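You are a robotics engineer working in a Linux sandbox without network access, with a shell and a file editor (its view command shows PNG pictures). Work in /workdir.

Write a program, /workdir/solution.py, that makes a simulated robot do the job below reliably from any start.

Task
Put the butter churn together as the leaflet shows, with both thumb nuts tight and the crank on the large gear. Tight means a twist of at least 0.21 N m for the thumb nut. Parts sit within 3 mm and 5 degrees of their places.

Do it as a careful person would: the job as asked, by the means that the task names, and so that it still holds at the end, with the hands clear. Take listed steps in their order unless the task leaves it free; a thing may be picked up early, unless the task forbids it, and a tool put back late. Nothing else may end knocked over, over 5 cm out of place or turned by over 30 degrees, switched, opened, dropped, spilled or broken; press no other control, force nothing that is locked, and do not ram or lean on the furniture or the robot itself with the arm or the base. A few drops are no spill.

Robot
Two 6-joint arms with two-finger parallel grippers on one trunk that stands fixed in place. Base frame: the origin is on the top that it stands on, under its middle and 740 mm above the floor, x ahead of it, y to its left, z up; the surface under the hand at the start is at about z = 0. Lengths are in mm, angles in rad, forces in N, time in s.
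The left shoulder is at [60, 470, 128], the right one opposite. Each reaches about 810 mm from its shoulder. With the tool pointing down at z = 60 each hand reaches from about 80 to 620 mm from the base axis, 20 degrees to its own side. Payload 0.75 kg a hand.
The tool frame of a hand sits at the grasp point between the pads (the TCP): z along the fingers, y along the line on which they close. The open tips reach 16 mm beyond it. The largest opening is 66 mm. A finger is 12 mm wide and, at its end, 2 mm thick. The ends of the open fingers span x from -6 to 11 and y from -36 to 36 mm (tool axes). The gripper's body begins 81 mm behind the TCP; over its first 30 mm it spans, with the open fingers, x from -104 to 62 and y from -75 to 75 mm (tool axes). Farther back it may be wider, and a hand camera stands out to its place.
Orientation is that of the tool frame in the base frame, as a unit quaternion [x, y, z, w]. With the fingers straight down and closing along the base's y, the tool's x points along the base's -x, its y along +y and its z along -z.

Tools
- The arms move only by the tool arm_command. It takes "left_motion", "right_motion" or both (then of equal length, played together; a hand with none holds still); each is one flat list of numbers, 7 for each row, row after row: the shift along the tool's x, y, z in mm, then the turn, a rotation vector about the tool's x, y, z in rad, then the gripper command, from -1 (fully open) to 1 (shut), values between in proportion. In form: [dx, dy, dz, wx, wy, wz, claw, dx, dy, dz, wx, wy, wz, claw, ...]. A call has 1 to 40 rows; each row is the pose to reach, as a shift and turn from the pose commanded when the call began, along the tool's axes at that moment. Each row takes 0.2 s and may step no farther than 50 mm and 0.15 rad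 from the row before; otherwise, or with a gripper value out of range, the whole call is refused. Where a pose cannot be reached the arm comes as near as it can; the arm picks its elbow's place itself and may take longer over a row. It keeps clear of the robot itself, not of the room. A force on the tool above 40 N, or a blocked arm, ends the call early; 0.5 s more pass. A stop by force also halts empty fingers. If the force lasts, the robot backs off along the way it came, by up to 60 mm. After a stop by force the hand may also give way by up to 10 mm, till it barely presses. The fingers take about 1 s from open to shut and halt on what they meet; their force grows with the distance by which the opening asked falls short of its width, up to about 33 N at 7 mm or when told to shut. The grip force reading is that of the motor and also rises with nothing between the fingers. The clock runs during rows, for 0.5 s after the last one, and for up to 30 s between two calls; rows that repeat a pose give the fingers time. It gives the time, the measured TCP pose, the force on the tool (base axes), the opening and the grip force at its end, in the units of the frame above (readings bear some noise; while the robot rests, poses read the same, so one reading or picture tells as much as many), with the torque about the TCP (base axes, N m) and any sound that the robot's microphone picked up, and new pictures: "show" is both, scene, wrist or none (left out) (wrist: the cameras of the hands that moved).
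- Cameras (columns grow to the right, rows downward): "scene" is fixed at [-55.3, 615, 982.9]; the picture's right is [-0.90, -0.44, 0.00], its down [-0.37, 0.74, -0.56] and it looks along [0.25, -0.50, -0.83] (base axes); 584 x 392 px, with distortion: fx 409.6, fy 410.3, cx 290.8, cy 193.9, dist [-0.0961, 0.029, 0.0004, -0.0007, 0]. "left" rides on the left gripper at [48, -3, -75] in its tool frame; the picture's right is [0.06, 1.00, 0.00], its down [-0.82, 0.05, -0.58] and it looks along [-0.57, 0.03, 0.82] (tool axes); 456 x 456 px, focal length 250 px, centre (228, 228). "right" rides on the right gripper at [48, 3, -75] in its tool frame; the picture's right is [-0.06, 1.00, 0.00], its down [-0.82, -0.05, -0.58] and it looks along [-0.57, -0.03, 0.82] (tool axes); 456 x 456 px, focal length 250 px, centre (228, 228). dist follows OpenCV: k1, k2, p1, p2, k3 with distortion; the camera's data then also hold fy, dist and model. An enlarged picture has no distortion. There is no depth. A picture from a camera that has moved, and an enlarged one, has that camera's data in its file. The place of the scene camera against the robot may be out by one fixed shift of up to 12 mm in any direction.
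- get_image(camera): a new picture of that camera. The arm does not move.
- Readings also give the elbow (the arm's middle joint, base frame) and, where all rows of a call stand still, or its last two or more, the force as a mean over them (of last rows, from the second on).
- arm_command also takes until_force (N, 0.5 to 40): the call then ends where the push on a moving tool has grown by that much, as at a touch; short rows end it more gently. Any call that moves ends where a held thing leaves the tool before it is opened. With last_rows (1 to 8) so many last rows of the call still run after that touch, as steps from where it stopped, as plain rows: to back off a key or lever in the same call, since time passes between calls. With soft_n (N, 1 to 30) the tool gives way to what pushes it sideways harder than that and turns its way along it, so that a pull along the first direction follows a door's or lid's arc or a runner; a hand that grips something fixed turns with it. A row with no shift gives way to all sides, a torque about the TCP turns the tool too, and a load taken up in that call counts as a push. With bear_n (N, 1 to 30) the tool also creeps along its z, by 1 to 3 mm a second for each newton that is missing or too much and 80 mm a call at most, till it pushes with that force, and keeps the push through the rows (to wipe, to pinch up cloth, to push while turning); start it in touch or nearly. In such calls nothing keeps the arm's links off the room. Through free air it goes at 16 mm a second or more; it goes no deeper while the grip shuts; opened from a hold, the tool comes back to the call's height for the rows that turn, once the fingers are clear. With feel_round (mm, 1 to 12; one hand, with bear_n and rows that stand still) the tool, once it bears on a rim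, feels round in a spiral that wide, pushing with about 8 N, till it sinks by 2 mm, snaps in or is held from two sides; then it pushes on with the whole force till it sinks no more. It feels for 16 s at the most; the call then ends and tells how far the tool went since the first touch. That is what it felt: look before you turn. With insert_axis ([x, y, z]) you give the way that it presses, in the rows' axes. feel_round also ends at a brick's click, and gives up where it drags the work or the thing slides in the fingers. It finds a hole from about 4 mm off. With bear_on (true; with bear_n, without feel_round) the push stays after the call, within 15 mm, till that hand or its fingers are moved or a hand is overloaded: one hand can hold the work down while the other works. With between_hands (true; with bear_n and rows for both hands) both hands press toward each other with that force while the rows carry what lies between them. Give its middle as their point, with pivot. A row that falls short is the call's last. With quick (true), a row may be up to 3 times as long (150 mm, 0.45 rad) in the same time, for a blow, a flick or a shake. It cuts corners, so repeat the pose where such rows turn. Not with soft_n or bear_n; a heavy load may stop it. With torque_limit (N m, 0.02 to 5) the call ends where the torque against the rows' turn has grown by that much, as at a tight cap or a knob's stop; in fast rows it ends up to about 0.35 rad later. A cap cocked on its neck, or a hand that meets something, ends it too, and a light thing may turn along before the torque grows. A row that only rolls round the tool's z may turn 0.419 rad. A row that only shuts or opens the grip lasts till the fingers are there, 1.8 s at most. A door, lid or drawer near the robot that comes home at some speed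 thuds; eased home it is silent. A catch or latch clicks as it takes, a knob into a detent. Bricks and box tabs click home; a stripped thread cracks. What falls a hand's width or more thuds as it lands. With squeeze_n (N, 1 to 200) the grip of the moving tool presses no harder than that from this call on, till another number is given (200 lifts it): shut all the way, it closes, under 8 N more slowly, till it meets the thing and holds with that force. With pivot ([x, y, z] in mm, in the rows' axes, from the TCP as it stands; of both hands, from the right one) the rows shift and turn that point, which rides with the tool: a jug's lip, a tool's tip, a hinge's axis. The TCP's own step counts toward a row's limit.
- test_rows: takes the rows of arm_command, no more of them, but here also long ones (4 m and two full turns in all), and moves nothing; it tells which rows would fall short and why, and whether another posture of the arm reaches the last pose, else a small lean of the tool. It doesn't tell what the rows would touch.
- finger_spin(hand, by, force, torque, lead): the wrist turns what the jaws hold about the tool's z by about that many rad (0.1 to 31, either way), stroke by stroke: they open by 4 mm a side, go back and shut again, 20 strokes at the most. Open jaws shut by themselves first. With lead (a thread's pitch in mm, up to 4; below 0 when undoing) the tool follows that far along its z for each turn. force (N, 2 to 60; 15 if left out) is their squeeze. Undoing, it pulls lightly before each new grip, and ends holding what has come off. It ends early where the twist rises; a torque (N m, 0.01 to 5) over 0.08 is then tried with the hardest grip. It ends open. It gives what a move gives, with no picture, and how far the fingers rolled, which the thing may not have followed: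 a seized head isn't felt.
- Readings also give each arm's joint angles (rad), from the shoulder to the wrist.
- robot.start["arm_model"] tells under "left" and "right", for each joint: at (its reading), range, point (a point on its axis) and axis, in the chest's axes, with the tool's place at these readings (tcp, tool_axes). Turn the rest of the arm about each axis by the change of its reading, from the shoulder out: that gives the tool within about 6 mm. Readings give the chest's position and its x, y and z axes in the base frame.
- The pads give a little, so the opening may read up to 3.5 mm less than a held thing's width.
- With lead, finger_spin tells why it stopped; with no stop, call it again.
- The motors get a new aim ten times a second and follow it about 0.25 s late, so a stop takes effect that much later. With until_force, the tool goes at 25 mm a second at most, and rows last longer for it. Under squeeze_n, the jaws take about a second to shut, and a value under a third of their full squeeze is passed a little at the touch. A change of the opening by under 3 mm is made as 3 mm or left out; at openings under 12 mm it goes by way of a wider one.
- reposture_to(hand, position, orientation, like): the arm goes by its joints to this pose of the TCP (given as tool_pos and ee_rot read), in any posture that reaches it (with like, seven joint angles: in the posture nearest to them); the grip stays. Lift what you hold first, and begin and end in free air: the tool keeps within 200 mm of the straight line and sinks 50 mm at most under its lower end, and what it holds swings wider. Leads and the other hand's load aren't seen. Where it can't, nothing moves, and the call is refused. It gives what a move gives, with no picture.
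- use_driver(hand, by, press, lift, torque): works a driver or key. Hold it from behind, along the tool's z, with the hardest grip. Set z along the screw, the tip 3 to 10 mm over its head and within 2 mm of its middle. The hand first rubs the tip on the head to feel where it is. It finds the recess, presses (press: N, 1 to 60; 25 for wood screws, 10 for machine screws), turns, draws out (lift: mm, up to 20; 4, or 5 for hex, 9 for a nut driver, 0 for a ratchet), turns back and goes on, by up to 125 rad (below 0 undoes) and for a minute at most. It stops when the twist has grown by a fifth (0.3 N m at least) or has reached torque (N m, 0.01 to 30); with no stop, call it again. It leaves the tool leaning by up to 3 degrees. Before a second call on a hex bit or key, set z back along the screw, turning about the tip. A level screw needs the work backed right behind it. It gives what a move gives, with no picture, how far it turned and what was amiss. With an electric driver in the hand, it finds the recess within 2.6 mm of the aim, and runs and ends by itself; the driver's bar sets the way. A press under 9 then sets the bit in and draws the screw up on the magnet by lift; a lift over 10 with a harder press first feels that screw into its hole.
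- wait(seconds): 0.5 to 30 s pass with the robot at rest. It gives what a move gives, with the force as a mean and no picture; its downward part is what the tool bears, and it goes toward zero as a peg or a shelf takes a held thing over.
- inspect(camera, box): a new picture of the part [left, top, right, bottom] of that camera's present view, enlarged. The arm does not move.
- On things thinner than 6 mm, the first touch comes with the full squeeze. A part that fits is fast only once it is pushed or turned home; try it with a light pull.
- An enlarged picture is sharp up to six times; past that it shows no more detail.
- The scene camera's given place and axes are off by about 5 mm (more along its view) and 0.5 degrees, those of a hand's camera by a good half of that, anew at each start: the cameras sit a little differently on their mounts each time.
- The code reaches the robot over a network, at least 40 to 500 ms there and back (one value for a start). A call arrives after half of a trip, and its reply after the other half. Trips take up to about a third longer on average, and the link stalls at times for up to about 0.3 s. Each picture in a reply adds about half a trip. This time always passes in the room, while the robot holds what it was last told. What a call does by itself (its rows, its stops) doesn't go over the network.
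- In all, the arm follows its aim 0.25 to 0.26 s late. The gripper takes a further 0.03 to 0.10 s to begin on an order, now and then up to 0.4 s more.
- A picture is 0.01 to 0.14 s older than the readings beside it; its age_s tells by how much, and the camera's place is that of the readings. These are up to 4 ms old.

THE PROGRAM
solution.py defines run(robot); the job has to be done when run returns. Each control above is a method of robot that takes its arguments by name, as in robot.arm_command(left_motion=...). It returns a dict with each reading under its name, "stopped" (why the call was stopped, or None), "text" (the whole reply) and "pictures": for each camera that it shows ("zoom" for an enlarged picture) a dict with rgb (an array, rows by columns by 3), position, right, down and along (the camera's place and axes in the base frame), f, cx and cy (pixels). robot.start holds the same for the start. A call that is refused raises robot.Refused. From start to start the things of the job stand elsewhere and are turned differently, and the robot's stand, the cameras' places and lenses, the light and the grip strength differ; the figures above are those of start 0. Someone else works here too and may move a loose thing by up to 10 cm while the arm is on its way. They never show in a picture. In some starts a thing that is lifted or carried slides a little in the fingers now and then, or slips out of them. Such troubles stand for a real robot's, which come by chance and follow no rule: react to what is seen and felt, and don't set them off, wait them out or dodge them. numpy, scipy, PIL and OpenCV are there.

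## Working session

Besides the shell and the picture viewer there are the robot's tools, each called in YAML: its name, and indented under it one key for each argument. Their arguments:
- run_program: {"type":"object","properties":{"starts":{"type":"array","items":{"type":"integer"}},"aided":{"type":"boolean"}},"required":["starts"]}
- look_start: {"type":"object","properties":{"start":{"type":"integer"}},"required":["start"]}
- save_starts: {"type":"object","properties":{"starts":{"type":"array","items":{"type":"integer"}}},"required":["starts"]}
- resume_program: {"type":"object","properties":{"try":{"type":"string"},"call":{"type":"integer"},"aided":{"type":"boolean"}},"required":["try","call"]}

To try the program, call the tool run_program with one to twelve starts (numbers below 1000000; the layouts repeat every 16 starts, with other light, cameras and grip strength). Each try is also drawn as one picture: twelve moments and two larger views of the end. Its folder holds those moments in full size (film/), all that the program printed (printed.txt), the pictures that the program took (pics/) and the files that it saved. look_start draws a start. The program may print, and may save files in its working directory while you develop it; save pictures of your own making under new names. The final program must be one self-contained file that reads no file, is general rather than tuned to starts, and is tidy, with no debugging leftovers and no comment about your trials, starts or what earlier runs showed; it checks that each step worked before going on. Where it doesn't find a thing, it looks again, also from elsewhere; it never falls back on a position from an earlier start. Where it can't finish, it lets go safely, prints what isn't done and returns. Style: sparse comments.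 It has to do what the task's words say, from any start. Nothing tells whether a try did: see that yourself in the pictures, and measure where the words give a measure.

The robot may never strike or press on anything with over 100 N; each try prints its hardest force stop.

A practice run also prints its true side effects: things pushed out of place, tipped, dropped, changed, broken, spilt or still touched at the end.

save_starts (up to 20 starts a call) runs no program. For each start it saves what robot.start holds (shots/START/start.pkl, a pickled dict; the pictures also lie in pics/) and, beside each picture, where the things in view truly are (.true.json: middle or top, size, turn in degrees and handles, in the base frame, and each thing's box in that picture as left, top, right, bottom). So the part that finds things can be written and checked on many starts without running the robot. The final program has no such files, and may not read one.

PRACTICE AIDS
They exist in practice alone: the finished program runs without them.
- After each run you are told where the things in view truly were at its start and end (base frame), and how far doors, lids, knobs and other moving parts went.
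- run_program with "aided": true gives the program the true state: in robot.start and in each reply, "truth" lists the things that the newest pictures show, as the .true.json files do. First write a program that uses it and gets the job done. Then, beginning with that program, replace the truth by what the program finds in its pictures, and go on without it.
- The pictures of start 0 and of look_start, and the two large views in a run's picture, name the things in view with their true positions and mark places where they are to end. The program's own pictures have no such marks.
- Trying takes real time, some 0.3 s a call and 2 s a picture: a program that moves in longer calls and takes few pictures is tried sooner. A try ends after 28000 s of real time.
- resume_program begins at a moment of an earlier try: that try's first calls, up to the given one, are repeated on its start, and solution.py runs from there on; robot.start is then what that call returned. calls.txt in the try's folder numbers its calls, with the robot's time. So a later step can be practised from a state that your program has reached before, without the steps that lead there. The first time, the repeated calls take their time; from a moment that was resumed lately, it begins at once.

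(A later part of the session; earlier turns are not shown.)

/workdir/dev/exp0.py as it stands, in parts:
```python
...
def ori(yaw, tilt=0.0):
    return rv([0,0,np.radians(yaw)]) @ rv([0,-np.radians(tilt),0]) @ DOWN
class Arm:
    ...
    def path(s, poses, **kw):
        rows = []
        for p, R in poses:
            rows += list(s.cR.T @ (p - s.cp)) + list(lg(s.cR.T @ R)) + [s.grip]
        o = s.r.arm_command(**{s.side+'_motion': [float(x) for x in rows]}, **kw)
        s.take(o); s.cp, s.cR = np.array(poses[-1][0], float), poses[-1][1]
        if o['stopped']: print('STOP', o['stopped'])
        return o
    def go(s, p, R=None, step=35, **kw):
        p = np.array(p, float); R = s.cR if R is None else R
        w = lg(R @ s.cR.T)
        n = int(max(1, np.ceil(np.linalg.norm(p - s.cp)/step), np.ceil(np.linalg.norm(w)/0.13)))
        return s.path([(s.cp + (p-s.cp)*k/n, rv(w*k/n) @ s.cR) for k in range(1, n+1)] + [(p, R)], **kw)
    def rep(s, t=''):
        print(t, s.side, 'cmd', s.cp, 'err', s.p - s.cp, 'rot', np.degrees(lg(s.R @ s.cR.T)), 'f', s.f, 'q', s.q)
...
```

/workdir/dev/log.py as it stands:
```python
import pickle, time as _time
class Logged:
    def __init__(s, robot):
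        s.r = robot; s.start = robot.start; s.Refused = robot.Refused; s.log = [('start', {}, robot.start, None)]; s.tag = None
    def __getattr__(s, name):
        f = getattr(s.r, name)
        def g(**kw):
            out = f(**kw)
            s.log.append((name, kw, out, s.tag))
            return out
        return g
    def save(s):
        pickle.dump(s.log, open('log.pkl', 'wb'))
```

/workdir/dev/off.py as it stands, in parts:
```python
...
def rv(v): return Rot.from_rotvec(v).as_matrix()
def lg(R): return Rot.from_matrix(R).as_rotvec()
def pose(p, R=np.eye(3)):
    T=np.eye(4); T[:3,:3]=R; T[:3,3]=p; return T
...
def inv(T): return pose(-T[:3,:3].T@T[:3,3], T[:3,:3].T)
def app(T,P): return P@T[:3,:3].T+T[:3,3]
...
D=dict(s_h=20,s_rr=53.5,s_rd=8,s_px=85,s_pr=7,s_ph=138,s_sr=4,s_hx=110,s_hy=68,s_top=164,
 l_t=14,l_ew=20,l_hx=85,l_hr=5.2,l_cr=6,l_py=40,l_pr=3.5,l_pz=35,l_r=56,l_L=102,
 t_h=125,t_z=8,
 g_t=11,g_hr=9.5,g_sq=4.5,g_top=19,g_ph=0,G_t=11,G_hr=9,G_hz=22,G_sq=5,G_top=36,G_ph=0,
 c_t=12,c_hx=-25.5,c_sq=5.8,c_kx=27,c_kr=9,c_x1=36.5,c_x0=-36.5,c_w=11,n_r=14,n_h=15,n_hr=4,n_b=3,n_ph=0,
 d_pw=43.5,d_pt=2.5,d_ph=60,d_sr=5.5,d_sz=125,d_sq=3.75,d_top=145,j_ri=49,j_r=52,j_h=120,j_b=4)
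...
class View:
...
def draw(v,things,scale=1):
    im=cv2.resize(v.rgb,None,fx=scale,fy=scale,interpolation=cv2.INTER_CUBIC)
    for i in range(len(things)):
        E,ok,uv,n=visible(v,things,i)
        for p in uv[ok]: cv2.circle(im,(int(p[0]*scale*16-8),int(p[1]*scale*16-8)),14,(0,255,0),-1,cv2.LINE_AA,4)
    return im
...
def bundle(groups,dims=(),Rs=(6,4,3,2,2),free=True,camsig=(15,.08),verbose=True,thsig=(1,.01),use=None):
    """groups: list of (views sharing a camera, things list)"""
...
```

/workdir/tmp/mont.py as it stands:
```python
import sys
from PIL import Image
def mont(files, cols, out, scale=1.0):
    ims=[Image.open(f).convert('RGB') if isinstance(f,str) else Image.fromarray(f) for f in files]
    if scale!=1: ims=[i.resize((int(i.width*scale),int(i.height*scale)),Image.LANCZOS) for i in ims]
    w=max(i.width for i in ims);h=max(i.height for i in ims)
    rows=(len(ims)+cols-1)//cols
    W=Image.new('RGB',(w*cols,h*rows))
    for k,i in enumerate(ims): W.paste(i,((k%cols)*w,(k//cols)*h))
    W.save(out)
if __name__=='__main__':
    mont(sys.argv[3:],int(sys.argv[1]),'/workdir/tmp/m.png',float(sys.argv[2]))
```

```bash
cd /workdir; cat > tmp/a3.py <<'E'
import sys; sys.path[:0]=['/workdir/dev','/workdir/tmp']
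from off import *
rec,th,DD,am=pickle.load(open('tmp/cal2.pkl','rb'))
J=[0,1,3,4,5,6]
def fk(side,q):
    m=am[side]; T=pose([0,0,128.]); ax=[];pt=[]
    for j in J:
        a=np.array(m['axis'][j]);a/=np.linalg.norm(a);p=np.array(m['point'][j]); ax.append(T[:3,:3]@a); pt.append(app(T,p))
        R=rv(a*(q[j]-m['at'][j])); T=T@pose(p-R@p,R)
    return T@pose(m['tcp'],np.array(m['tool_axes']).T),np.array(ax),np.array(pt)
for side in ('left','right'):
    A=[];B=[];FK=[]
    for s,o,T0,T in rec:
        if s!=side: continue
        Tt=pose(o[s+'_tool_pos'],Rot.from_quat(o[s+'_ee_rot']).as_matrix()); Tn=T@inv(T0)@Tt
        F,ax,pt=fk(s,o[s+'_joint angles']); FK.append(np.r_[F[:3,3]-Tt[:3,3],np.degrees(lg(F[:3,:3]@Tt[:3,:3].T)),(inv(Tt)@T0)[:3,3],np.degrees(lg((inv(Tt)@T0)[:3,:3]))])
        p=Tt[:3,3];R=Tt[:3,:3]
        Jq=np.vstack([np.cross(ax,p-pt).T,ax.T])
        ms=[(pt[1]+pt[2])/2,(pt[2]+pt[4])/2,pt[4]*.55+p*.45]; w=[.8,.7,.9]
        tau=[sum(w[k]*np.cross(ms[k]-pt[j],[0,0,-9.8e-3])@ax[j] for k in range(k0,3)) for j,k0 in ((1,0),(2,1),(4,2))]
        A.append(np.c_[Jq*np.radians(1),Jq[:,[1,2,4]]*tau*np.radians(1),np.block([[R,0*R],[0*R,R*np.radians(1)]]),np.eye(6)[:,:3],np.vstack([np.cross(np.eye(3),p-pt[0]).T,np.eye(3)])[:,:2]*np.radians(1)])
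        B.append(np.r_[Tn[:3,3]-p,lg(Tn[:3,:3]@R.T)])
    print('fk diff',np.mean(FK,0),np.std(FK,0))
    W=np.array([1,1,1,300,300,300.])/.5
    A=np.array(A);B=np.array(B)
    for nm,pr in (('off+mount',[3]*6+[1e-3]*3+[3]*3+[.5]*3+[1e-3]*5),('+flex',[3]*6+[1]*3+[3]*3+[.5]*3+[1e-3]*5),('+base',[3]*6+[1]*3+[3]*3+[.5]*3+[3]*3+[.5]*2)):
        a=(A*W[:,None]).reshape(-1,A.shape[2]); x=np.linalg.solve(a.T@a+np.diag(np.array(pr)**-2.),a.T@(B*W).ravel())
        r=(B-A@x)*[1,1,1,57.3,57.3,57.3]; print(side,nm,x,'\n   rms',r.std(0),'med',np.median(abs(r),0))
    print(r)
E
python3 tmp/a3.py
```

```text
fk diff [  0.12   0.03  -0.01   0.01   0.    -0.02  48.21  -2.72 -75.93 -28.05 -26.38  83.66] [0.32 0.27 0.32 0.06 0.08 0.07 0.51 0.57 0.23 0.09 0.06 0.05]
left off+mount [ 1.72  0.57 -0.4  -3.46 -1.06 -0.42  0.    0.    0.    0.52  0.07  2.39 -0.28  0.35  0.06 -0.   -0.   -0.    0.   -0.  ] 
   rms [1.07 0.71 0.94 0.16 0.24 0.11] med [0.55 0.41 0.65 0.1  0.14 0.06]
left +flex [ 1.72  0.42 -0.67 -3.46 -1.02 -0.42  0.02  0.06  0.12  0.47  0.08  2.68 -0.28  0.37  0.05 -0.   -0.   -0.    0.   -0.  ] 
   rms [1.06 0.72 0.91 0.16 0.24 0.11] med [0.54 0.35 0.58 0.09 0.16 0.05]
left +base [ 1.    0.45 -0.92 -3.32 -0.63 -1.12  0.    0.01  0.16  0.51  0.86  1.08 -0.22  0.35  0.06 -4.2  -2.81 -3.49  0.21 -0.05] 
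   rms [0.85 0.46 0.9  0.15 0.23 0.11] med [0.49 0.24 0.57 0.07 0.07 0.06]
[[-0.27 -0.24  1.02  0.13 -0.04  0.09]
 [-0.6   0.15  0.96  0.08 -0.13 -0.01]
 [-0.15 -0.62  0.57  0.24  0.    0.07]
 [-0.53  0.2   0.39  0.04 -0.1  -0.07]
 [-0.16  0.06 -0.8  -0.05  0.01  0.17]
 [-0.24 -0.21 -0.82 -0.03 -0.07  0.05]
 [-0.49  0.58  0.14  0.05 -0.1  -0.06]
 [ 0.52 -0.27 -0.35  0.09  0.22  0.05]
 [-0.06 -0.11 -0.27  0.01 -0.05  0.05]
 [-0.49 -0.05 -0.46 -0.02 -0.02 -0.06]
 [ 2.82  0.24  1.85 -0.01  0.74  0.  ]
 [-1.09 -0.77  0.31  0.11 -0.33  0.09]
 [-0.26  1.22 -0.59 -0.36 -0.26 -0.35]
 [ 0.9   0.37 -2.21 -0.34  0.21  0.09]
 [-0.35 -0.46 -0.12 -0.07 -0.   -0.06]
 [ 0.72 -0.4  -0.52 -0.03  0.05 -0.04]
 [-0.37  0.23  0.8   0.1  -0.07  0.01]]
fk diff [ -0.1    0.     0.09   0.01   0.01  -0.    48.32   2.62 -75.77 -26.95 -28.53  90.23] [0.29 0.25 0.35 0.07 0.06 0.07 0.67 0.55 0.19 0.07 0.05 0.05]
right off+mount [ 0.21  0.05  0.22 -0.46 -0.81 -2.25 -0.    0.   -0.   -1.1   1.36  3.39  0.11 -0.02 -0.06  0.    0.    0.    0.    0.  ] 
   rms [0.33 0.46 0.31 0.07 0.09 0.07] med [0.21 0.41 0.21 0.04 0.04 0.02]
right +flex [ 0.21  0.13  0.01 -0.46 -0.81 -2.25 -0.01  0.06 -0.12 -1.08  1.37  3.32  0.12 -0.03 -0.06  0.    0.    0.    0.    0.  ] 
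   rms [0.34 0.48 0.27 0.07 0.09 0.07] med [0.19 0.43 0.15 0.04 0.03 0.02]
right +base [ 0.19 -0.3   0.3  -0.67 -0.71 -2.28  0.01 -0.    0.   -1.02  1.27  3.52  0.13 -0.04 -0.07 -0.76  1.51 -0.52 -0.01  0.27] 
   rms [0.32 0.39 0.24 0.06 0.09 0.07] med [0.16 0.39 0.1  0.05 0.03 0.02]
[[-0.09 -0.25  0.04  0.03  0.01 -0.01]
 [ 0.28 -0.39  0.28  0.06  0.1   0.16]
 [-0.16 -0.19 -0.09  0.06 -0.02  0.  ]
 [ 0.21 -0.52  0.05 -0.02  0.04  0.14]
 [ 0.08  0.53 -0.12 -0.08  0.03 -0.03]
 [-0.3  -0.58 -0.1   0.01  0.03  0.02]
 [-0.43 -0.08  0.14 -0.05  0.05 -0.04]
 [-0.01  0.29  0.44 -0.08  0.01  0.  ]
 [-0.13  0.28 -0.35  0.07 -0.1   0.  ]
 [ 0.25  0.5  -0.39 -0.01 -0.03 -0.06]
 [-0.06 -0.58 -0.08  0.14 -0.14  0.01]
 [ 0.96  0.44  0.06 -0.08  0.27 -0.05]
 [-0.26 -0.03 -0.04  0.03 -0.09 -0.04]
 [-0.44  0.42 -0.06 -0.02 -0.08 -0.13]
 [ 0.05  0.48  0.54 -0.06 -0.01  0.01]
 [ 0.11  0.02 -0.24 -0.01 -0.01  0.01]
 [-0.08 -0.32 -0.09  0.04 -0.03  0.02]]
```

```bash
cd /workdir; cat >> tmp/a3.py <<'E'
print('-----')
for side in ('left','right'):
    C=[inv(pose(o[s+'_tool_pos'],Rot.from_quat(o[s+'_ee_rot']).as_matrix()))@T0 for s,o,T0,T in rec if s==side]
    print(np.array([np.r_[c[:3,3],o[side+'_joint angles'][6]] for c,(s,o,_,_) in zip(C,[r for r in rec if r[0]==side])]).T)
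    Cm=pose(np.mean([c[:3,3] for c in C],0),Rot.from_matrix([c[:3,:3] for c in C]).mean().as_matrix())
    for mode in ('cam','tool','mix'):
      A=[];B=[]
      for s,o,T0,T in rec:
        if s!=side: continue
        Tt=pose(o[s+'_tool_pos'],Rot.from_quat(o[s+'_ee_rot']).as_matrix())
        if mode=='cam': Tt=T0@inv(Cm)
        if mode=='mix': Tt[:3,:3]=(T0@inv(Cm))[:3,:3]
        Tn=T@inv(Cm)
        F,ax,pt=fk(s,o[s+'_joint angles']); p=Tt[:3,3];R=Tt[:3,:3]
        Jq=np.vstack([np.cross(ax,p-pt).T,ax.T])
        A.append(np.c_[Jq*np.radians(1),np.block([[R,0*R],[0*R,R*np.radians(1)]]),np.eye(6)[:,:3]]); B.append(np.r_[Tn[:3,3]-p,lg(Tn[:3,:3]@R.T)])
      A=np.array(A);B=np.array(B); pr=[3]*6+[3]*3+[.5]*3+[3]*3
      a=(A*W[:,None]).reshape(-1,A.shape[2]); x=np.linalg.solve(a.T@a+np.diag(np.array(pr)**-2.),a.T@(B*W).ravel())
      r=(B-A@x)*[1,1,1,57.3,57.3,57.3]; print(side,mode,x,'\n   rms',r.std(0),'med',np.median(abs(r),0))
E
python3 tmp/a3.py | sed -n '/-----/,$p'
```

```text
-----
[[ 48.73  48.39  48.52  48.11  48.77  48.46  48.32  48.26  48.6   48.28  47.7   46.7   48.21  47.37  48.36  48.4   48.48]
 [ -2.81  -2.06  -3.1   -2.74  -2.64  -2.75  -2.54  -3.35  -2.94  -2.69  -1.55  -2.19  -1.84  -3.99  -2.92  -3.31  -2.87]
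 [-75.99 -75.88 -76.11 -76.22 -75.74 -75.78 -75.75 -75.53 -75.79 -76.3  -75.7  -75.67 -76.05 -76.02 -76.   -76.38 -75.95]
 [ -0.02   0.58  -0.63  -0.04  -0.03  -0.12   0.26  -1.07  -0.01  -0.     1.56   2.79   1.05  -1.57  -0.06  -0.71  -0.03]]
left cam [ 1.01  0.67 -0.92 -3.47 -0.63 -1.13  0.5   0.84  0.71 -0.24  0.35  0.05 -4.91 -3.19 -3.74] 
   rms [0.87 0.51 0.91 0.15 0.22 0.11] med [0.45 0.28 0.61 0.07 0.08 0.06]
left tool [ 1.07  0.67 -0.92 -3.52 -0.55 -1.04 -0.25  0.76  1.38 -0.21  0.29  0.07 -5.1  -2.26 -3.08] 
   rms [0.87 0.48 0.92 0.16 0.21 0.12] med [0.42 0.31 0.54 0.08 0.06 0.05]
left mix [ 1.02  0.65 -0.91 -3.47 -0.63 -1.1  -0.25  0.79  1.39 -0.24  0.35  0.07 -5.42 -2.27 -3.18] 
   rms [0.86 0.49 0.93 0.15 0.22 0.11] med [0.43 0.33 0.52 0.07 0.07 0.06]
[[ 48.65  48.35  48.84  48.53  48.97  48.68  48.51  48.77  48.63  48.5   47.6   46.2   47.7   47.55  48.8   48.47  48.63]
 [  2.41   1.76   3.03   2.57   2.61   2.5    2.38   3.3    2.82   2.74   1.93   2.54   1.75   4.11   2.41   2.9    2.73]
 [-76.01 -75.9  -75.89 -75.93 -75.46 -75.57 -75.7  -75.48 -75.79 -76.15 -75.58 -75.53 -75.7  -75.81 -75.89 -75.8  -75.81]
 [ -0.03   0.57  -0.64  -0.04  -0.03  -0.12   0.26  -1.07  -0.01  -0.01   1.56   2.79   1.04  -1.57  -0.06  -0.72  -0.03]]
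right cam [ 0.15 -0.13  0.34 -0.46 -0.74 -2.32 -1.03  1.26  3.54  0.11 -0.03 -0.05  0.21  1.13 -0.48] 
   rms [0.32 0.42 0.25 0.07 0.09 0.07] med [0.17 0.37 0.12 0.04 0.03 0.02]
right tool [ 0.21 -0.15  0.29 -0.42 -0.71 -2.25 -1.72  1.52  4.06  0.14  0.01 -0.06  0.31 -0.26 -0.48] 
   rms [0.32 0.4  0.27 0.06 0.09 0.1 ] med [0.16 0.38 0.19 0.05 0.05 0.06]
right mix [ 0.17 -0.13  0.28 -0.47 -0.68 -2.3  -1.72  1.49  4.    0.11 -0.02 -0.05 -0.04  0.04 -0.4 ] 
   rms [0.32 0.4  0.26 0.07 0.09 0.07] med [0.1  0.37 0.16 0.04 0.03 0.02]
```

```bash
cd /workdir; cat > tmp/a4.py <<'E'
import sys,json; sys.path[:0]=['/workdir/dev','/workdir/tmp']
import off
from off import *; from mont import mont
rec,th,DD,am=pickle.load(open('tmp/cal2.pkl','rb')); D.update(DD)
J=[0,1,3,4,5,6]
def fk(side,q):
    m=am[side]; T=pose([0,0,128.]); ax=[];pt=[]
    for j in J:
        a=np.array(m['axis'][j]);a/=np.linalg.norm(a);p=np.array(m['point'][j]); ax.append(T[:3,:3]@a); pt.append(app(T,p))
        R=rv(a*(q[j]-m['at'][j])); T=T@pose(p-R@p,R)
    return T@pose(m['tcp'],np.array(m['tool_axes']).T),np.array(ax),np.array(pt)
X={'left':np.array([1.01,0.67,-0.92,-3.47,-0.63,-1.13,0.5,0.84,0.71,-0.24,0.35,0.05,-4.91,-3.19,-3.74]),'right':np.array([0.15,-0.13,0.34,-0.46,-0.74,-2.32,-1.03,1.26,3.54,0.11,-0.03,-0.05,0.21,1.13,-0.48])}
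L=pickle.load(open('runs/004_start2/log.pkl','rb'))
G=[];tags=[]
for i,(n,k,o,t) in enumerate(L):
    if n=='inspect' and t!='nut':
        side=k['camera']; o0=L[i-1][2]; v=View(o0['pictures'][side],o0,side); z=View(o['pictures']['zoom'],o0,side)
        v.mask=np.load(f'tmp/mask_{side}.npy')
        s=z.f/v.f; z.mask=cv2.warpAffine(v.mask.astype(np.uint8),np.array([[s,0,z.cx-s*v.cx],[0,s,z.cy-s*v.cy]]),(456,456))>0
        Tt=pose(o0[side+'_tool_pos'],Rot.from_quat(o0[side+'_ee_rot']).as_matrix()); F,ax,pt=fk(side,o0[side+'_joint angles']); p=Tt[:3,3];R=Tt[:3,:3]
        Jq=np.vstack([np.cross(ax,p-pt).T,ax.T]); e=np.c_[Jq*np.radians(1),np.block([[R,0*R],[0*R,R*np.radians(1)]]),np.eye(6)[:,:3]]@X[side]
        v.T=pose(p+e[:3],rv(e[3:])@R)@inv(Tt)@v.T0; z.T=v.T.copy(); G.append(([v,z],th)); tags.append(t)
bundle(G,[],Rs=(8,6,4,3),camsig=(1,.003),thsig=(1,.02))
dims='s_h s_rr s_px s_pr s_ph s_sr t_h t_z l_t l_ew l_hx l_hr l_cr l_py l_pr j_ri j_b g_t g_hr g_sq g_top G_t G_hr G_hz G_sq G_top c_t c_hx c_sq c_kx c_kr c_w c_x0 n_r n_h n_hr n_b n_ph d_pt d_ph d_sr d_sz d_sq d_top'.split()
bundle(G,dims,Rs=(6,5,4,3,3,2,2),camsig=(1,.003))
pickle.dump((G,th,D,tags),open('tmp/cal4.pkl','wb'))
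print([(n,np.round(T[:2,3],1).tolist(),round(np.degrees(np.arctan2(T[1,0],T[0,0])),1)) for n,T in th])
mont([draw(G[i][0][1],th) for i in (1,2,4,5,7,8,10,11,13,17,19,22)],4,'tmp/m.png',1)
E
time python3 tmp/a4.py
```

```text
8 med 1.184 15650; 6 med 0.614 15628; 4 med 0.47 15551; 3 med 0.41 15376; 

6 med 0.446 15649; 5 med 0.354 15652; 4 med 0.322 15622; 3 med 0.287 15549; 3 med 0.272 15598; 2 med 0.247 15356; 2 med 0.236 15366; 
s_h=22.93(0.07) s_rr=53.40(0.05) s_px=85.14(0.04) s_pr=7.47(0.02) s_ph=137.36(0.19) s_sr=3.98(0.03) t_h=124.83(0.05) t_z=9.59(0.07) l_t=16.79(0.07) l_ew=18.00(0.04) l_hx=85.17(0.09) l_hr=4.97(0.06) l_cr=6.36(0.09) l_py=40.59(0.15) l_pr=3.91(0.07) j_ri=47.98(0.04) j_b=4.87(0.11) g_t=9.40(0.10) g_hr=8.78(0.02) g_sq=4.44(0.02) g_top=18.45(0.09) G_t=8.84(0.11) G_hr=9.46(0.04) G_hz=21.79(0.10) G_sq=5.19(0.03) G_top=35.08(0.09) c_t=10.95(0.10) c_hx=-25.50(0.13) c_sq=6.27(0.05) c_kx=25.70(0.10) c_kr=9.02(0.03) c_w=10.92(0.04) c_x0=-36.63(0.13) n_r=14.06(0.03) n_h=14.45(0.11) n_hr=4.18(0.06) n_b=3.39(0.15) n_ph=-0.09(0.87) d_pt=2.40(0.03) d_ph=58.65(0.17) d_sr=5.91(0.02) d_sz=125.04(0.16) d_sq=3.77(0.02) d_top=145.16(0.15)
[('stand', [318.7, -0.2], np.float64(29.6)), ('jar', [382.3, 262.7], np.float64(-106.0)), ('dasher', [296.7, 413.1], np.float64(55.3)), ('lid', [430.2, -290.6], np.float64(-90.0)), ('small', [337.9, -275.4], np.float64(-90.1)), ('large', [282.9, -201.2], np.float64(-26.2)), ('crank', [163.6, -254.9], np.float64(83.8)), ('nut', [470.5, 382.2], np.float64(5.0)), ('nut', [334.8, -398.0], np.float64(103.0)), ('tray', [367.8, -290.5], np.float64(-90.1)), ('tray', [344.5, 330.4], np.float64(-106.0))]
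real	0m29.512s
user	0m29.178s
sys	0m0.602s
```

View /workdir/tmp/m.png

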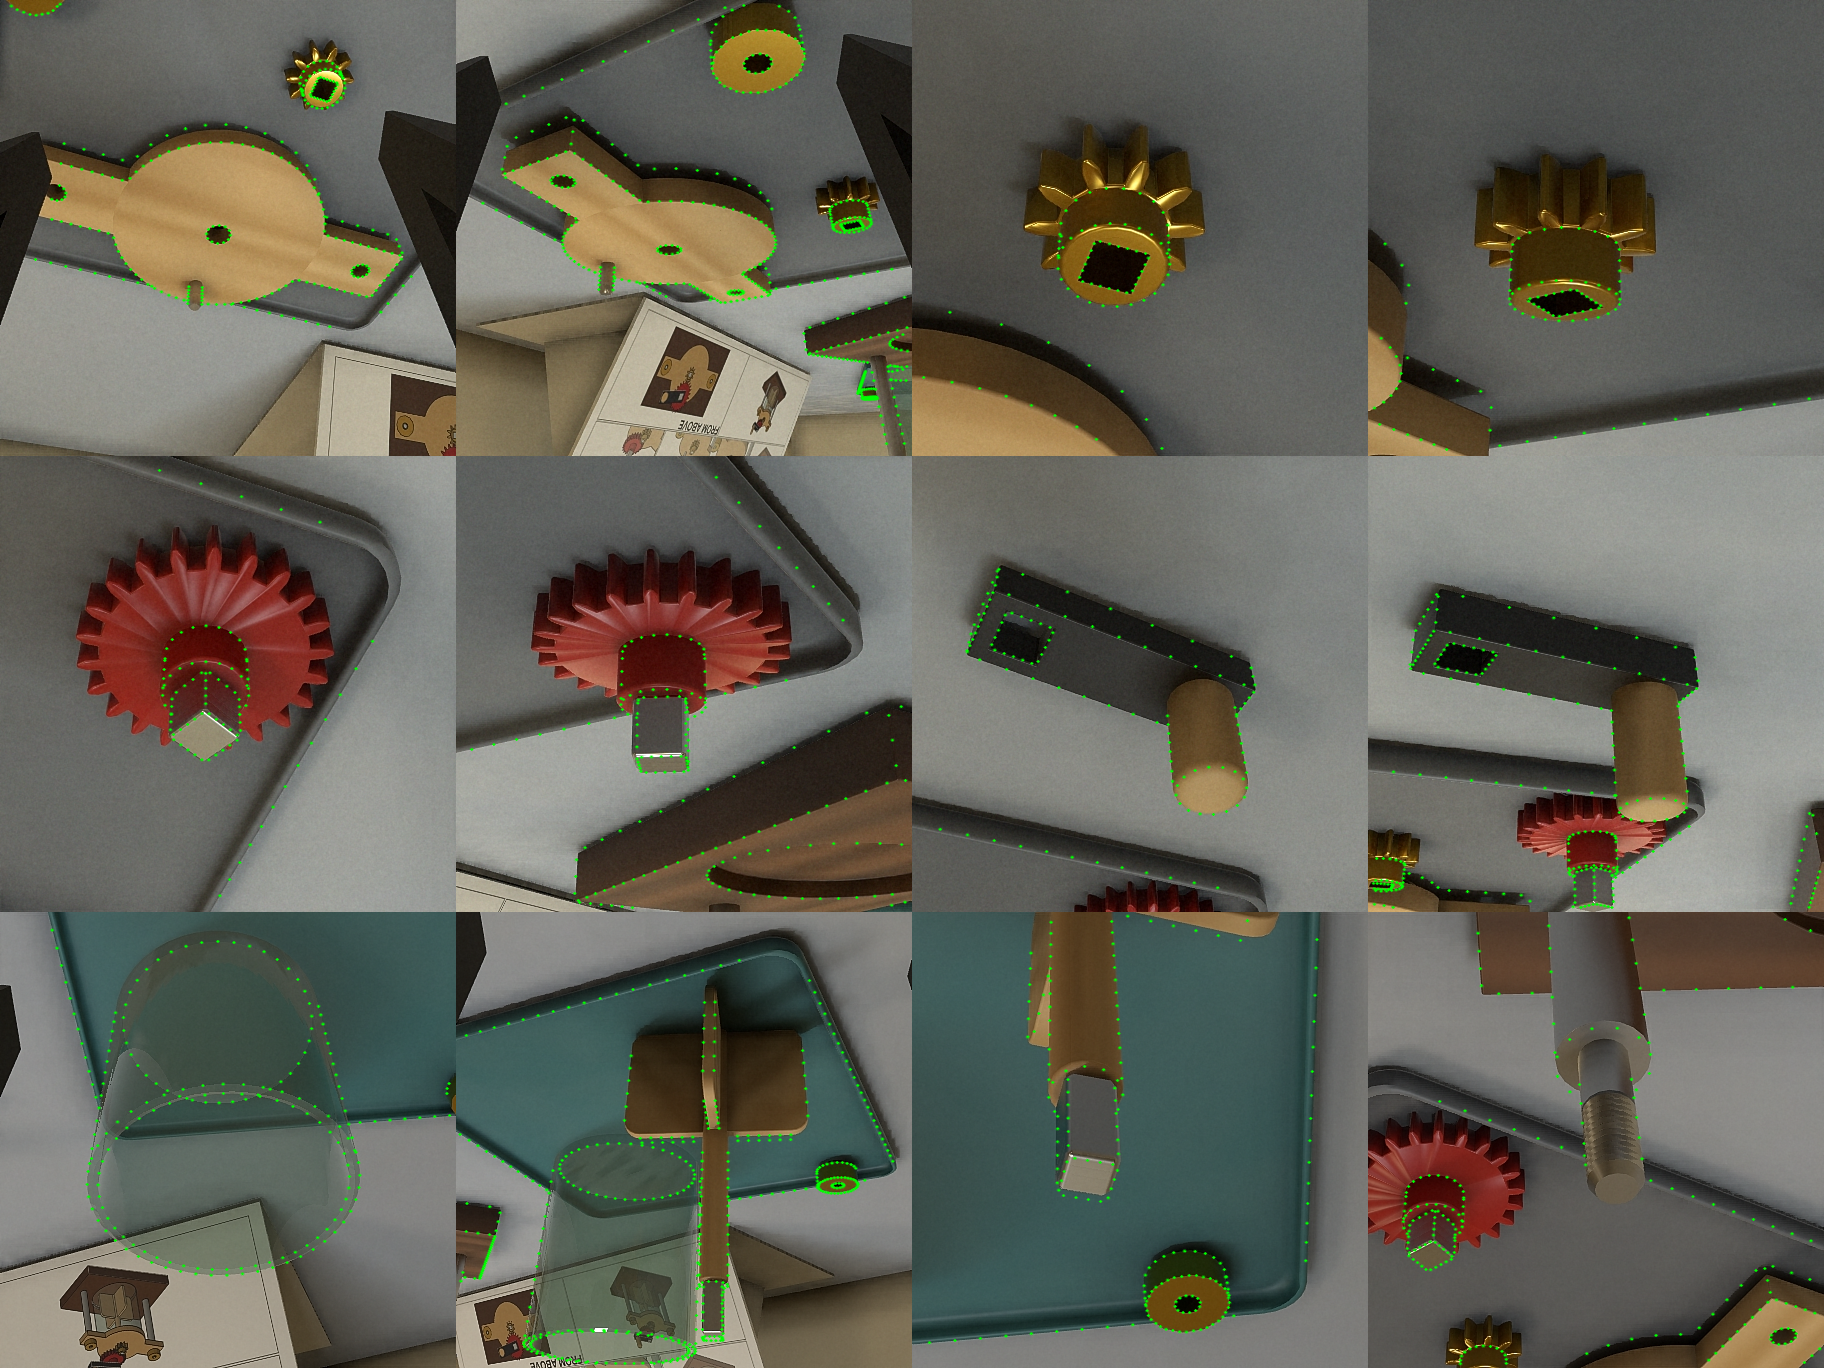

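```bash
cd /workdir
cat > dev/e3.py <<'E'
def Rz(a): return rv([0,0,a])
def Ry(a): return rv([0,a,0])
def fk(sg,q):
    a=Rz(q[0]); w=np.array([60,-470*sg,128.])+a@[305.94*np.sin(q[1]+.1974)+300*np.sin(q[1]+q[2]),0,305.94*np.cos(q[1]+.1974)+300*np.cos(q[1]+q[2])]
    R=a@Ry(q[1]+q[2])@Rz(q[3])@Ry(q[4])@Rz(q[5]); return w+199.7*R[:,2],R
def ik(sg,p,R):
    w=p-199.7*R[:,2]-[60,-470*sg,128.]; q0=np.arctan2(w[1],w[0]); r=np.hypot(w[0],w[1]); d=np.hypot(r,w[2])
    e=np.arccos((d*d-305.94**2-300**2)/(2*305.94*300)); a=np.arctan2(r,w[2])-np.arctan2(300*np.sin(e),305.94+300*np.cos(e))
    M=(Rz(q0)@Ry(a+e)).T@R
    return np.array([q0,a-.1974,e+.1974,np.arctan2(M[1,2],M[0,2]),np.arccos(M[2,2]),np.arctan2(M[2,1],-M[2,0])])
def run(robot):
    robot = Logged(robot)
    try: main(robot)
    finally: robot.save()
def main(robot):
    L, R = Arm(robot, 'left'), Arm(robot, 'right')
    for A,sg in ((L,-1),(R,1)):
        A.go([A.cp[0],A.cp[1],300]); A.go([250,-470*sg,300],ori(0))
    for A,sg in ((L,-1),(R,1)):
        A.go([330,-60*sg,250],ori(56*sg,8))
        q0=ik(sg,A.cp,A.cR)
        for j in range(6):
            robot.tag=('joint',A.side,j)
            out=[]
            for d in (.03,.034,.03,.026,.022,.018,.014,.01,0,-.03,-.026,-.022,-.018,-.014,-.01,0):
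                q=q0.copy(); q[j]+=d; A.path([fk(sg,q)])
                out.append((d,ik(sg,A.p,A.R)-q))
            print(A.side,j,' '.join(f'{1000*e[j]:.1f}' for d,e in out),'| others',1000*out[-1][1])
        A.go([170,-120*sg,200],ori(0,-20))
        for g in (-1,-.5,0,.4,.7,1):
            A.grip=g; robot.tag=('finger',A.side,g)
            o=A.path([(A.cp,A.cR)]*6,show='wrist'); print(g,A.w,o[A.side+'_grip_force'])
            robot.inspect(camera=A.side,box=[108,120,348,360])
        A.grip=-1
        A.go([250,-470*sg,300],ori(0))
    A=R; A.grip=1; A.go([170,-120,50],ori(40)); A.rep()
    robot.tag='touch'
    o=A.go([170,-120,0],step=3,until_force=6); print(o['text']); 
    A.path([(A.cp,A.cR)]); A.rep('after')
    A.go(A.cp+[0,0,10]); A.rep('up10')
    A.go(A.cp+[0,0,10]); A.rep('up10')
    for k in range(14):
        A.go(A.cp-[0,0,2]); A.rep('dn')
    A.go(A.cp+[0,0,15]); A.rep('up')
    o=A.path([(A.cp,A.cR)]*10,bear_n=5); print(o['text']);A.rep('bear')
    A.path([(A.cp,A.cR)]); A.rep('after')
    A.go(A.cp+[0,0,20]); A.rep('up')
E
cat dev/log.py dev/exp0.py dev/e3.py > solution.py
```

```text
(no output)
```

run_program:
  starts: [18]

```text
start 18: the program ran to its end; ended at 231 s after 249 calls; force stops 0; side effects: none; picture: runs/005_start18/film.png
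truly, at the start (base frame, mm): churn stand middle [319.0, 0.0, 82.0], turned 30.0 degrees; churn jar middle [382.0, 262.0, 64.0], turned -106.0 degrees; churn dasher middle [296.0, 413.0, 77.0], turned 55.0 degrees; churn lid middle [430.0, -290.0, 22.0], turned -90.0 degrees; small gear middle [338.0, -275.0, 14.0], turned -90.0 degrees; large gear middle [283.0, -201.0, 22.0], turned -26.0 degrees; churn crank middle [164.0, -254.0, 22.0], turned 84.0 degrees; thumb nut middle [470.0, 382.0, 12.0], turned 5.0 degrees; thumb nut middle [335.0, -397.0, 12.0], turned 103.0 degrees; churn leaflet middle [613.0, 30.0, 133.0], turned -90.0 degrees; grey prep tray middle [368.0, -290.0, 6.0], turned -90.0 degrees; napkin middle [326.0, -584.0, 18.0], its own corners [[304.0, -585.0, 1.0], [259.0, -657.0, 1.0], [353.0, -586.0, 1.0], [361.0, -460.0, 3.0]], 23% lying open; teal prep tray middle [344.0, 330.0, 6.0], turned -106.0 degrees
truly, at the end (base frame, mm): churn stand middle [320.0, 7.0, 82.0], turned 28.0 degrees; churn jar middle [382.0, 262.0, 64.0], turned -106.0 degrees; churn dasher middle [296.0, 413.0, 77.0], turned 55.0 degrees; churn lid middle [430.0, -290.0, 22.0], turned -90.0 degrees; small gear middle [338.0, -275.0, 14.0], turned -90.0 degrees; large gear middle [283.0, -201.0, 22.0], turned -26.0 degrees; churn crank middle [164.0, -254.0, 22.0], turned 84.0 degrees; thumb nut middle [470.0, 382.0, 12.0], turned 5.0 degrees; thumb nut middle [335.0, -397.0, 12.0], turned 103.0 degrees; grey prep tray middle [368.0, -290.0, 6.0], turned -90.0 degrees; teal prep tray middle [344.0, 330.0, 6.0], turned -106.0 degrees
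ot [-0.13 -0.66  0.24] f [0.3 0.5 1.5] q [ 1.27  0.17  0.    1.93 -0.01  1.04  0.57]
dn right cmd [ 170. -120.    4.] err [ 1.8  0.1 55.2] rot [-0.13 -0.66  0.24] f [1.5 1.3 2.6] q [ 1.27  0.17  0.    1.94 -0.01  1.03  0.57]
dn right cmd [ 170. -120.    2.] err [ 1.8  0.  54.4] rot [-0.17 -0.55  0.35] f [-0.4  0.6  2.3] q [ 1.27  0.18  0.    1.94 -0.01  1.02  0.57]
dn right cmd [ 170. -120.    0.] err [ 1.9  0.2 54.5] rot [-0.13 -0.66  0.24] f [-0.4  0.9  2.1] q [ 1.27  0.18  0.    1.94 -0.01  1.02  0.57]
dn right cmd [ 170. -120.   -2.] err [ 1.9  0.4 55.5] rot [-0.02 -0.62  0.24] f [-2.8 -2.   5.1] q [ 1.27  0.18  0.    1.95 -0.01  1.01  0.57]
dn right cmd [ 170. -120.   -4.] err [ 1.5  1.1 56.7] rot [ 0.13 -0.69  0.13] f [-2.5 -3.7  7.4] q [ 1.27  0.18  0.    1.95 -0.01  1.    0.58]
dn right cmd [ 170. -120.   -6.] err [ 1.1  2.  58.1] rot [ 0.38 -0.71 -0.12] f [-4.  -5.   9.2] q [ 1.27  0.18  0.    1.95 -0.01  1.    0.58]
dn right cmd [ 170. -120.   -8.] err [ 1.1  2.6 59.2] rot [ 0.53 -0.78 -0.23] f [-3.5 -4.2  9.7] q [ 1.27  0.18  0.    1.95 -0.01  0.99  0.58]
up right cmd [ 170. -120.    7.] err [ 0.6 -2.9 46.1] rot [-1.26 -0.22  0.24] f [-1.5 -1.3 -3.2] q [ 1.27  0.18  0.    1.94 -0.01  1.03  0.57]
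clock: 229.5
left_tool_pos: [249.1, 471.7, 236.5]
left_ee_rot: [0.001, 1.0, -0.009, 0.002]
left_force: [-1.3, -0.5, -0.4]
left_mean force: [0.02, 0.11, -0.24]
left_torque: [-0.01, 0.03, 0.02]
left_grip_width: 65.6
left_grip_force: 0.1
left_joint angles: [-0.028, -0.565, 0.0, 2.059, 0.019, 1.646, -0.03]
left_elbow: [-49.9, 467.2, 413.0]
right_tool_pos: [170.8, -118.1, 52.0]
right_ee_rot: [-0.343, 0.939, 0.0, 0.007]
right_force: [-4.2, -3.4, 8.3]
right_mean force: [-1.99, -2.13, 4.39]
right_torque: [1.19, -0.97, -0.08]
right_grip_width: 0.0
right_grip_force: 25.6
right_joint angles: [1.271, 0.187, 0.0, 1.948, -0.012, 1.0, 0.576]
right_elbow: [93.9, -361.0, 412.0]
right joints allow a turn about the tool's z of: [2.443, -3.491]
chest position: [0.0, 0.0, 128.1]
chest axes: [[1.0, 0.0, 0.0001], [0.0, 1.0, 0.0], [-0.0001, 0.0, 1.0]]
bear right cmd [ 170. -120.    7.] err [ 0.8  1.9 45. ] rot [ 0.27 -0.75  0.13] f [-4.2 -3.4  8.3] q [ 1.27  0.19  0.    1.95 -0.01  1.    0.58]
after right cmd [ 170. -120.    7.] err [ 0.6  1.9 44.8] rot [ 0.27 -0.75  0.13] f [-3.5 -3.4  7.3] q [ 1.27  0.19  0.    1.95 -0.01  1.    0.58]
up right cmd [ 170. -120.   27.] err [-0.2 -3.7 32.9] rot [-1.66 -0.12  0.24] f [ 0.4  0.4 -4.6] q [ 1.27  0.18  0.    1.93 -0.01  1.06  0.57]
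```

```bash
cd /workdir/runs/005*; grep -v -E '^(left_|chest|clock|right_(joint|elbow|ee|grip))' printed.txt | head -34 | cut -c1-190; python3 -c "
import pickle,sys
sys.path.insert(0,'/workdir/tmp')
from mont import mont
L=pickle.load(open('log.pkl','rb'))
ims=[o['pictures']['right']['rgb'] for n,k,o,t in L[1:] if 'right' in o.get('pictures',{})]
z=[o['pictures']['zoom']['rgb'] for n,k,o,t in L[1:] if 'zoom' in o.get('pictures',{})][6:]
mont([ims[0],ims[2],ims[5],z[0],z[2],z[4]],3,'/workdir/tmp/m.png',1)
"
```

```text
left 0 -5.4 -5.1 -1.9 2.4 2.9 3.5 2.7 3.2 -2.8 0.0 -4.3 -4.1 -3.8 -2.6 -5.3 -3.2 | others [  -3.17  -38.38  259.45   -2.29 -225.74   -1.43]
left 1 -37.8 -41.4 -35.3 -30.4 -26.5 -22.6 -18.8 -15.7 -16.4 -18.7 -22.7 -28.1 -31.7 -36.8 -39.0 -44.7 | others [  -0.42  -44.74  268.03   -1.72 -229.71    1.28]
left 2 243.0 239.6 246.1 250.4 252.4 256.9 260.1 266.8 272.3 282.7 279.8 273.9 272.3 268.3 263.6 260.0 | others [  -0.81  -37.48  260.01   -1.5  -233.41    0.88]
left 3 -2.6 -4.7 -0.8 0.4 2.5 0.2 5.3 6.4 1.6 1.8 -2.2 -6.2 -10.2 -1.0 -5.0 -0.9 | others [  -0.16  -35.33  259.91   -0.93 -223.78   -1.23]
left 4 -227.9 -229.8 -225.8 -221.4 -226.2 -222.0 -227.2 -223.1 -224.5 -218.6 -228.6 -226.1 -228.6 -235.4 -226.2 -236.5 | others [   0.01  -36.25  266.34   -1.59 -236.45   -1.01]
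left 5 -5.4 -5.2 -1.2 2.8 6.6 0.6 5.2 2.0 1.7 6.9 2.9 -1.2 1.6 -2.4 -4.4 -10.3 | others [  -0.19  -36.05  263.76   -0.11 -231.38  -10.3 ]
-1 66.0 0.0
-0.5 50.0 0.1
0 33.0 0.0
0.4 20.1 0.0
0.7 9.9 0.1
1 0.0 25.3
right 0 3.7 1.2 5.3 8.1 8.2 8.6 8.3 6.9 6.1 3.7 1.4 0.7 0.8 1.1 0.8 1.7 | others [  1.73   4.3   -3.79 -10.96   4.37   3.53]
right 1 -6.2 -6.1 1.2 5.2 10.4 14.2 17.2 21.4 24.1 25.8 22.0 17.5 13.6 8.6 5.3 -2.2 | others [  4.48  -2.16  -0.14 -12.43   0.88   5.13]
right 2 -11.7 -12.0 -1.8 0.1 -7.7 -4.0 -3.4 4.0 -6.6 2.7 -1.8 -4.7 -7.1 -8.5 -0.3 -13.1 | others [  4.43   7.28 -13.05 -12.43   4.35   5.03]
right 3 -15.7 -14.2 -10.2 -6.2 -7.6 -9.1 -4.9 -5.3 -4.7 -6.2 -11.9 -15.9 -17.5 -11.5 -14.5 -16.6 | others [  4.87   5.28   1.61 -16.63   0.92   5.9 ]
right 4 -9.6 -6.3 -3.3 8.4 10.7 2.0 5.6 9.7 10.3 11.2 0.7 -4.3 -8.5 0.6 -3.6 1.8 | others [  4.48   7.31   1.2  -12.89   1.83   6.07]
right 5 1.3 -2.7 1.3 5.3 1.9 5.8 1.9 6.3 5.3 6.4 2.3 -1.3 -1.3 -5.3 -1.9 -1.1 | others [ 4.09  7.27 -2.92 -9.66  6.68 -1.09]
-1 66.0 0.0
-0.5 50.0 0.1
0 33.0 0.0
0.4 20.1 0.2
0.7 9.9 0.0
1 0.0 26.0
 right cmd [ 170. -120.   50.] err [ 0.6 -2.2  1.8] rot [-0.34 -0.73 -0.85] f [ -4.1 -11.2   7.6] q [ 1.27  0.18  0.    1.96 -0.02  1.    0.59]
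STOP stopped in row 3 (right hand): the force on the tool changed by as much as was asked; the commanded pose now lies on the row's line, as far along as the tool got
right_tool_pos: [170.2, -122.7, 50.0]
right_force: [-4.4, -8.9, 2.1]
right_torque: [1.0, -0.72, 0.04]
right joints allow a turn about the tool's z of: [2.443, -3.491]
stopped in row 3 (right hand): the force on the tool changed by as much as was asked; the commanded pose now lies on the row's line, as far along as the tool got
after right cmd [ 170. -120.    0.] err [ 0.6 -2.2 50.4] rot [-0.53 -0.56  0.39] f [-1.5 -4.  -1.5] q [ 1.27  0.18  0.    1.96 -0.01  1.01  0.57]
up10 right cmd [ 170. -120.   10.] err [ 0.  -4.6 43. ] rot [-1.52 -0.19  0.35] f [-0.2 -0.1 -3.9] q [ 1.27  0.18  0.    1.95 -0.01  1.04  0.57]
up10 right cmd [ 170. -120.   20.] err [ 0.5 -3.1 43.7] rot [-1.52 -0.19  0.35] f [-0.9  1.3 -5.1] q [ 1.27  0.17  0.    1.93 -0.01  1.07  0.57]
```

View /workdir/tmp/m.png

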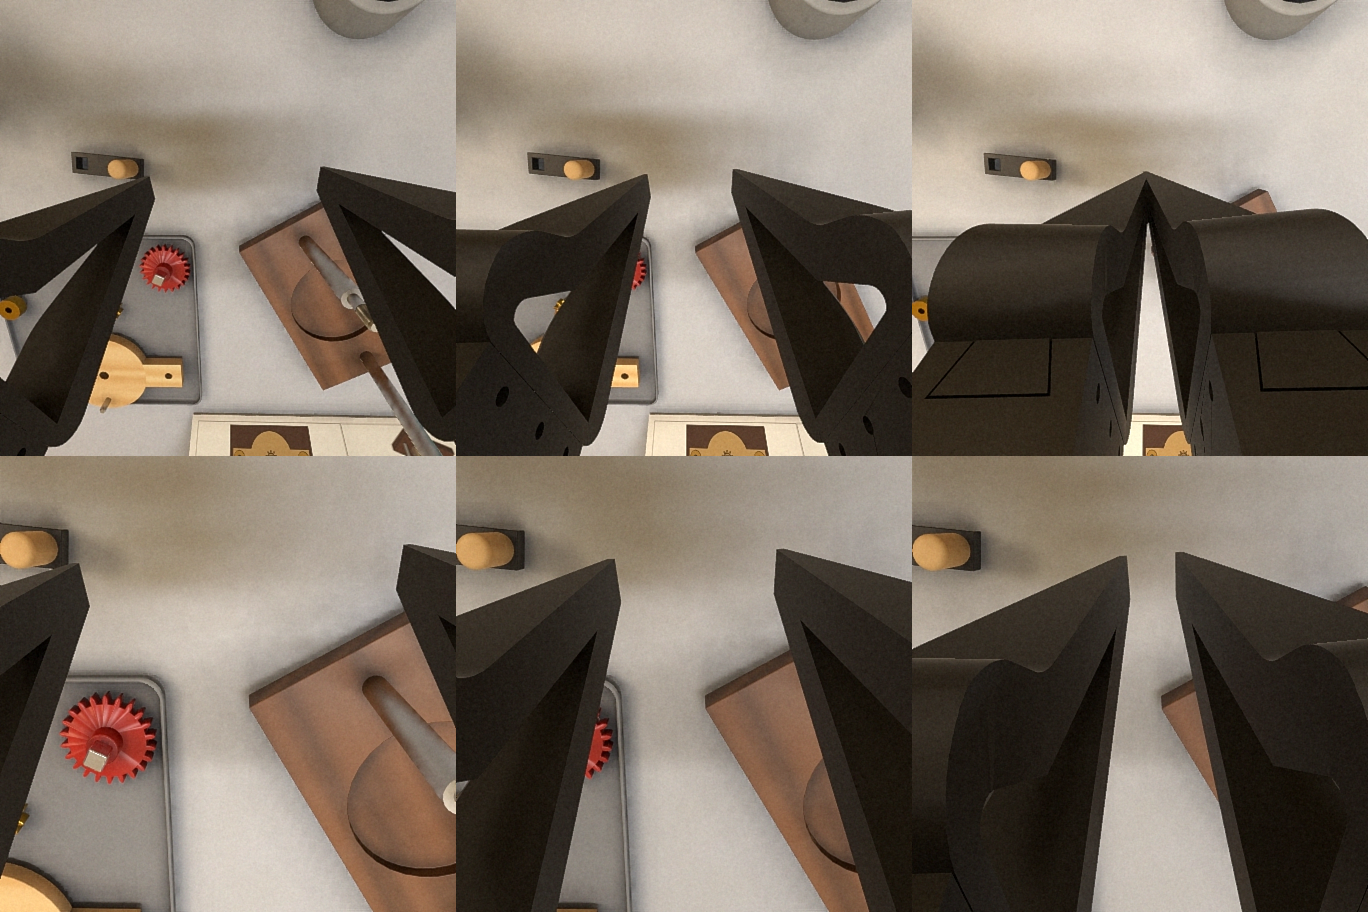

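```bash
cd /workdir/runs/005*; python3 -c "
import pickle,numpy as np
L=pickle.load(open('log.pkl','rb'))
for n,k,o,t in L[:8]:
    m=k.get('left_motion'); print(n,None if m is None else np.round(m[-7:],2),o['left_tool_pos'],o['left_ee_rot'],o['right_tool_pos'],o['clock'],o['stopped'],[l for l in o['text'].split('\n') if not l.startswith(('left_','right_','chest','clock'))])
L=pickle.load(open('../004_start2/log.pkl','rb'))
for n,k,o,t in L[23:28]:
    if n!='inspect': print(o['right_tool_pos'],o['right_joint angles'],o['stopped'],[l for l in o['text'].split('\n') if not l.startswith(('left_','right_','chest','clock'))])
"
```

```text
start None [349.7, 41.3, 221.8] [0.003, 1.0, 0.007, -0.004] [372.2, -363.9, 303.0] 0.0 None []
arm_command [  0.63   1.09 -78.19   0.     0.     0.    -1.  ] [348.7, 42.8, 242.8] [0.003, 1.0, 0.004, -0.003] [372.1, -364.0, 303.0] 0.9 None ['left hand out of reach, approached as far as the arm can: row 1 (row 1: the arm is stretched; short by 10.0 mm and 0.0 rad)', "left joints allow a turn about the tool's z of: [4.014, -2.094]"]
arm_command [ 1.0224e+02  4.2805e+02  6.8000e+00  1.0000e-02 -1.0000e-02 -1.0000e-02
 -1.0000e+00] [251.3, 471.0, 235.8] [0.001, 1.0, -0.011, -0.001] [372.2, -364.0, 303.0] 4.5 None ["left joints allow a turn about the tool's z of: [2.967, -2.967]"]
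arm_command None [251.1, 470.9, 235.7] [0.001, 1.0, -0.011, -0.001] [372.6, -363.7, 301.8] 5.5 None ["right joints allow a turn about the tool's z of: [2.618, -3.316]"]
arm_command None [250.9, 470.9, 235.6] [0.001, 1.0, -0.011, -0.002] [252.4, -470.5, 298.8] 7.3 None ["right joints allow a turn about the tool's z of: [2.967, -2.967]"]
arm_command [-8.0e+01 -4.1e+02  5.0e+01  7.0e-02 -1.3e-01  9.8e-01 -1.0e+00] [326.5, 61.7, 191.6] [0.467, 0.881, -0.034, 0.063] [252.0, -470.5, 298.5] 10.7 None ["left joints allow a turn about the tool's z of: [2.967, -2.967]"]
arm_command [ 6.000e-02  1.473e+01 -1.000e-02 -0.000e+00 -0.000e+00 -3.000e-02
 -1.000e+00] [338.5, 68.4, 190.9] [0.456, 0.887, -0.034, 0.064] [251.9, -470.5, 298.5] 11.5 None ["left joints allow a turn about the tool's z of: [2.967, -2.967]"]
arm_command [-0.02  1.96  0.   -0.   -0.   -0.   -1.  ] [340.2, 69.6, 191.0] [0.454, 0.888, -0.034, 0.064] [251.7, -470.7, 298.4] 12.4 None ["left joints allow a turn about the tool's z of: [2.967, -2.967]"]
[59.8, -291.0, 55.4] [1.96, -0.426, 0.0, 2.651, -0.422, 0.974, 1.866] None ["right hand out of reach, approached as far as the arm can: row 3 (row 3: the arm would meet the robot's body; short by 10.0 mm and 0.035 rad)", "right joints allow a turn about the tool's z of: [1.047, -2.094]"]
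[59.7, -291.3, 55.1] [1.963, -0.426, 0.0, 2.653, -0.424, 0.974, 1.871] None ["right hand out of reach, approached as far as the arm can: row 1 (row 1: the arm would meet the robot's body; short by 33.0 mm and 0.052 rad)", "right joints allow a turn about the tool's z of: [1.047, -2.094]"]
[59.7, -291.5, 55.0] [1.963, -0.424, 0.0, 2.653, -0.424, 0.974, 1.871] None ["right hand out of reach, approached as far as the arm can: row 1 (row 1: the arm would meet the robot's body; short by 32.0 mm and 0.052 rad)", "right joints allow a turn about the tool's z of: [1.047, -2.094]"]
```

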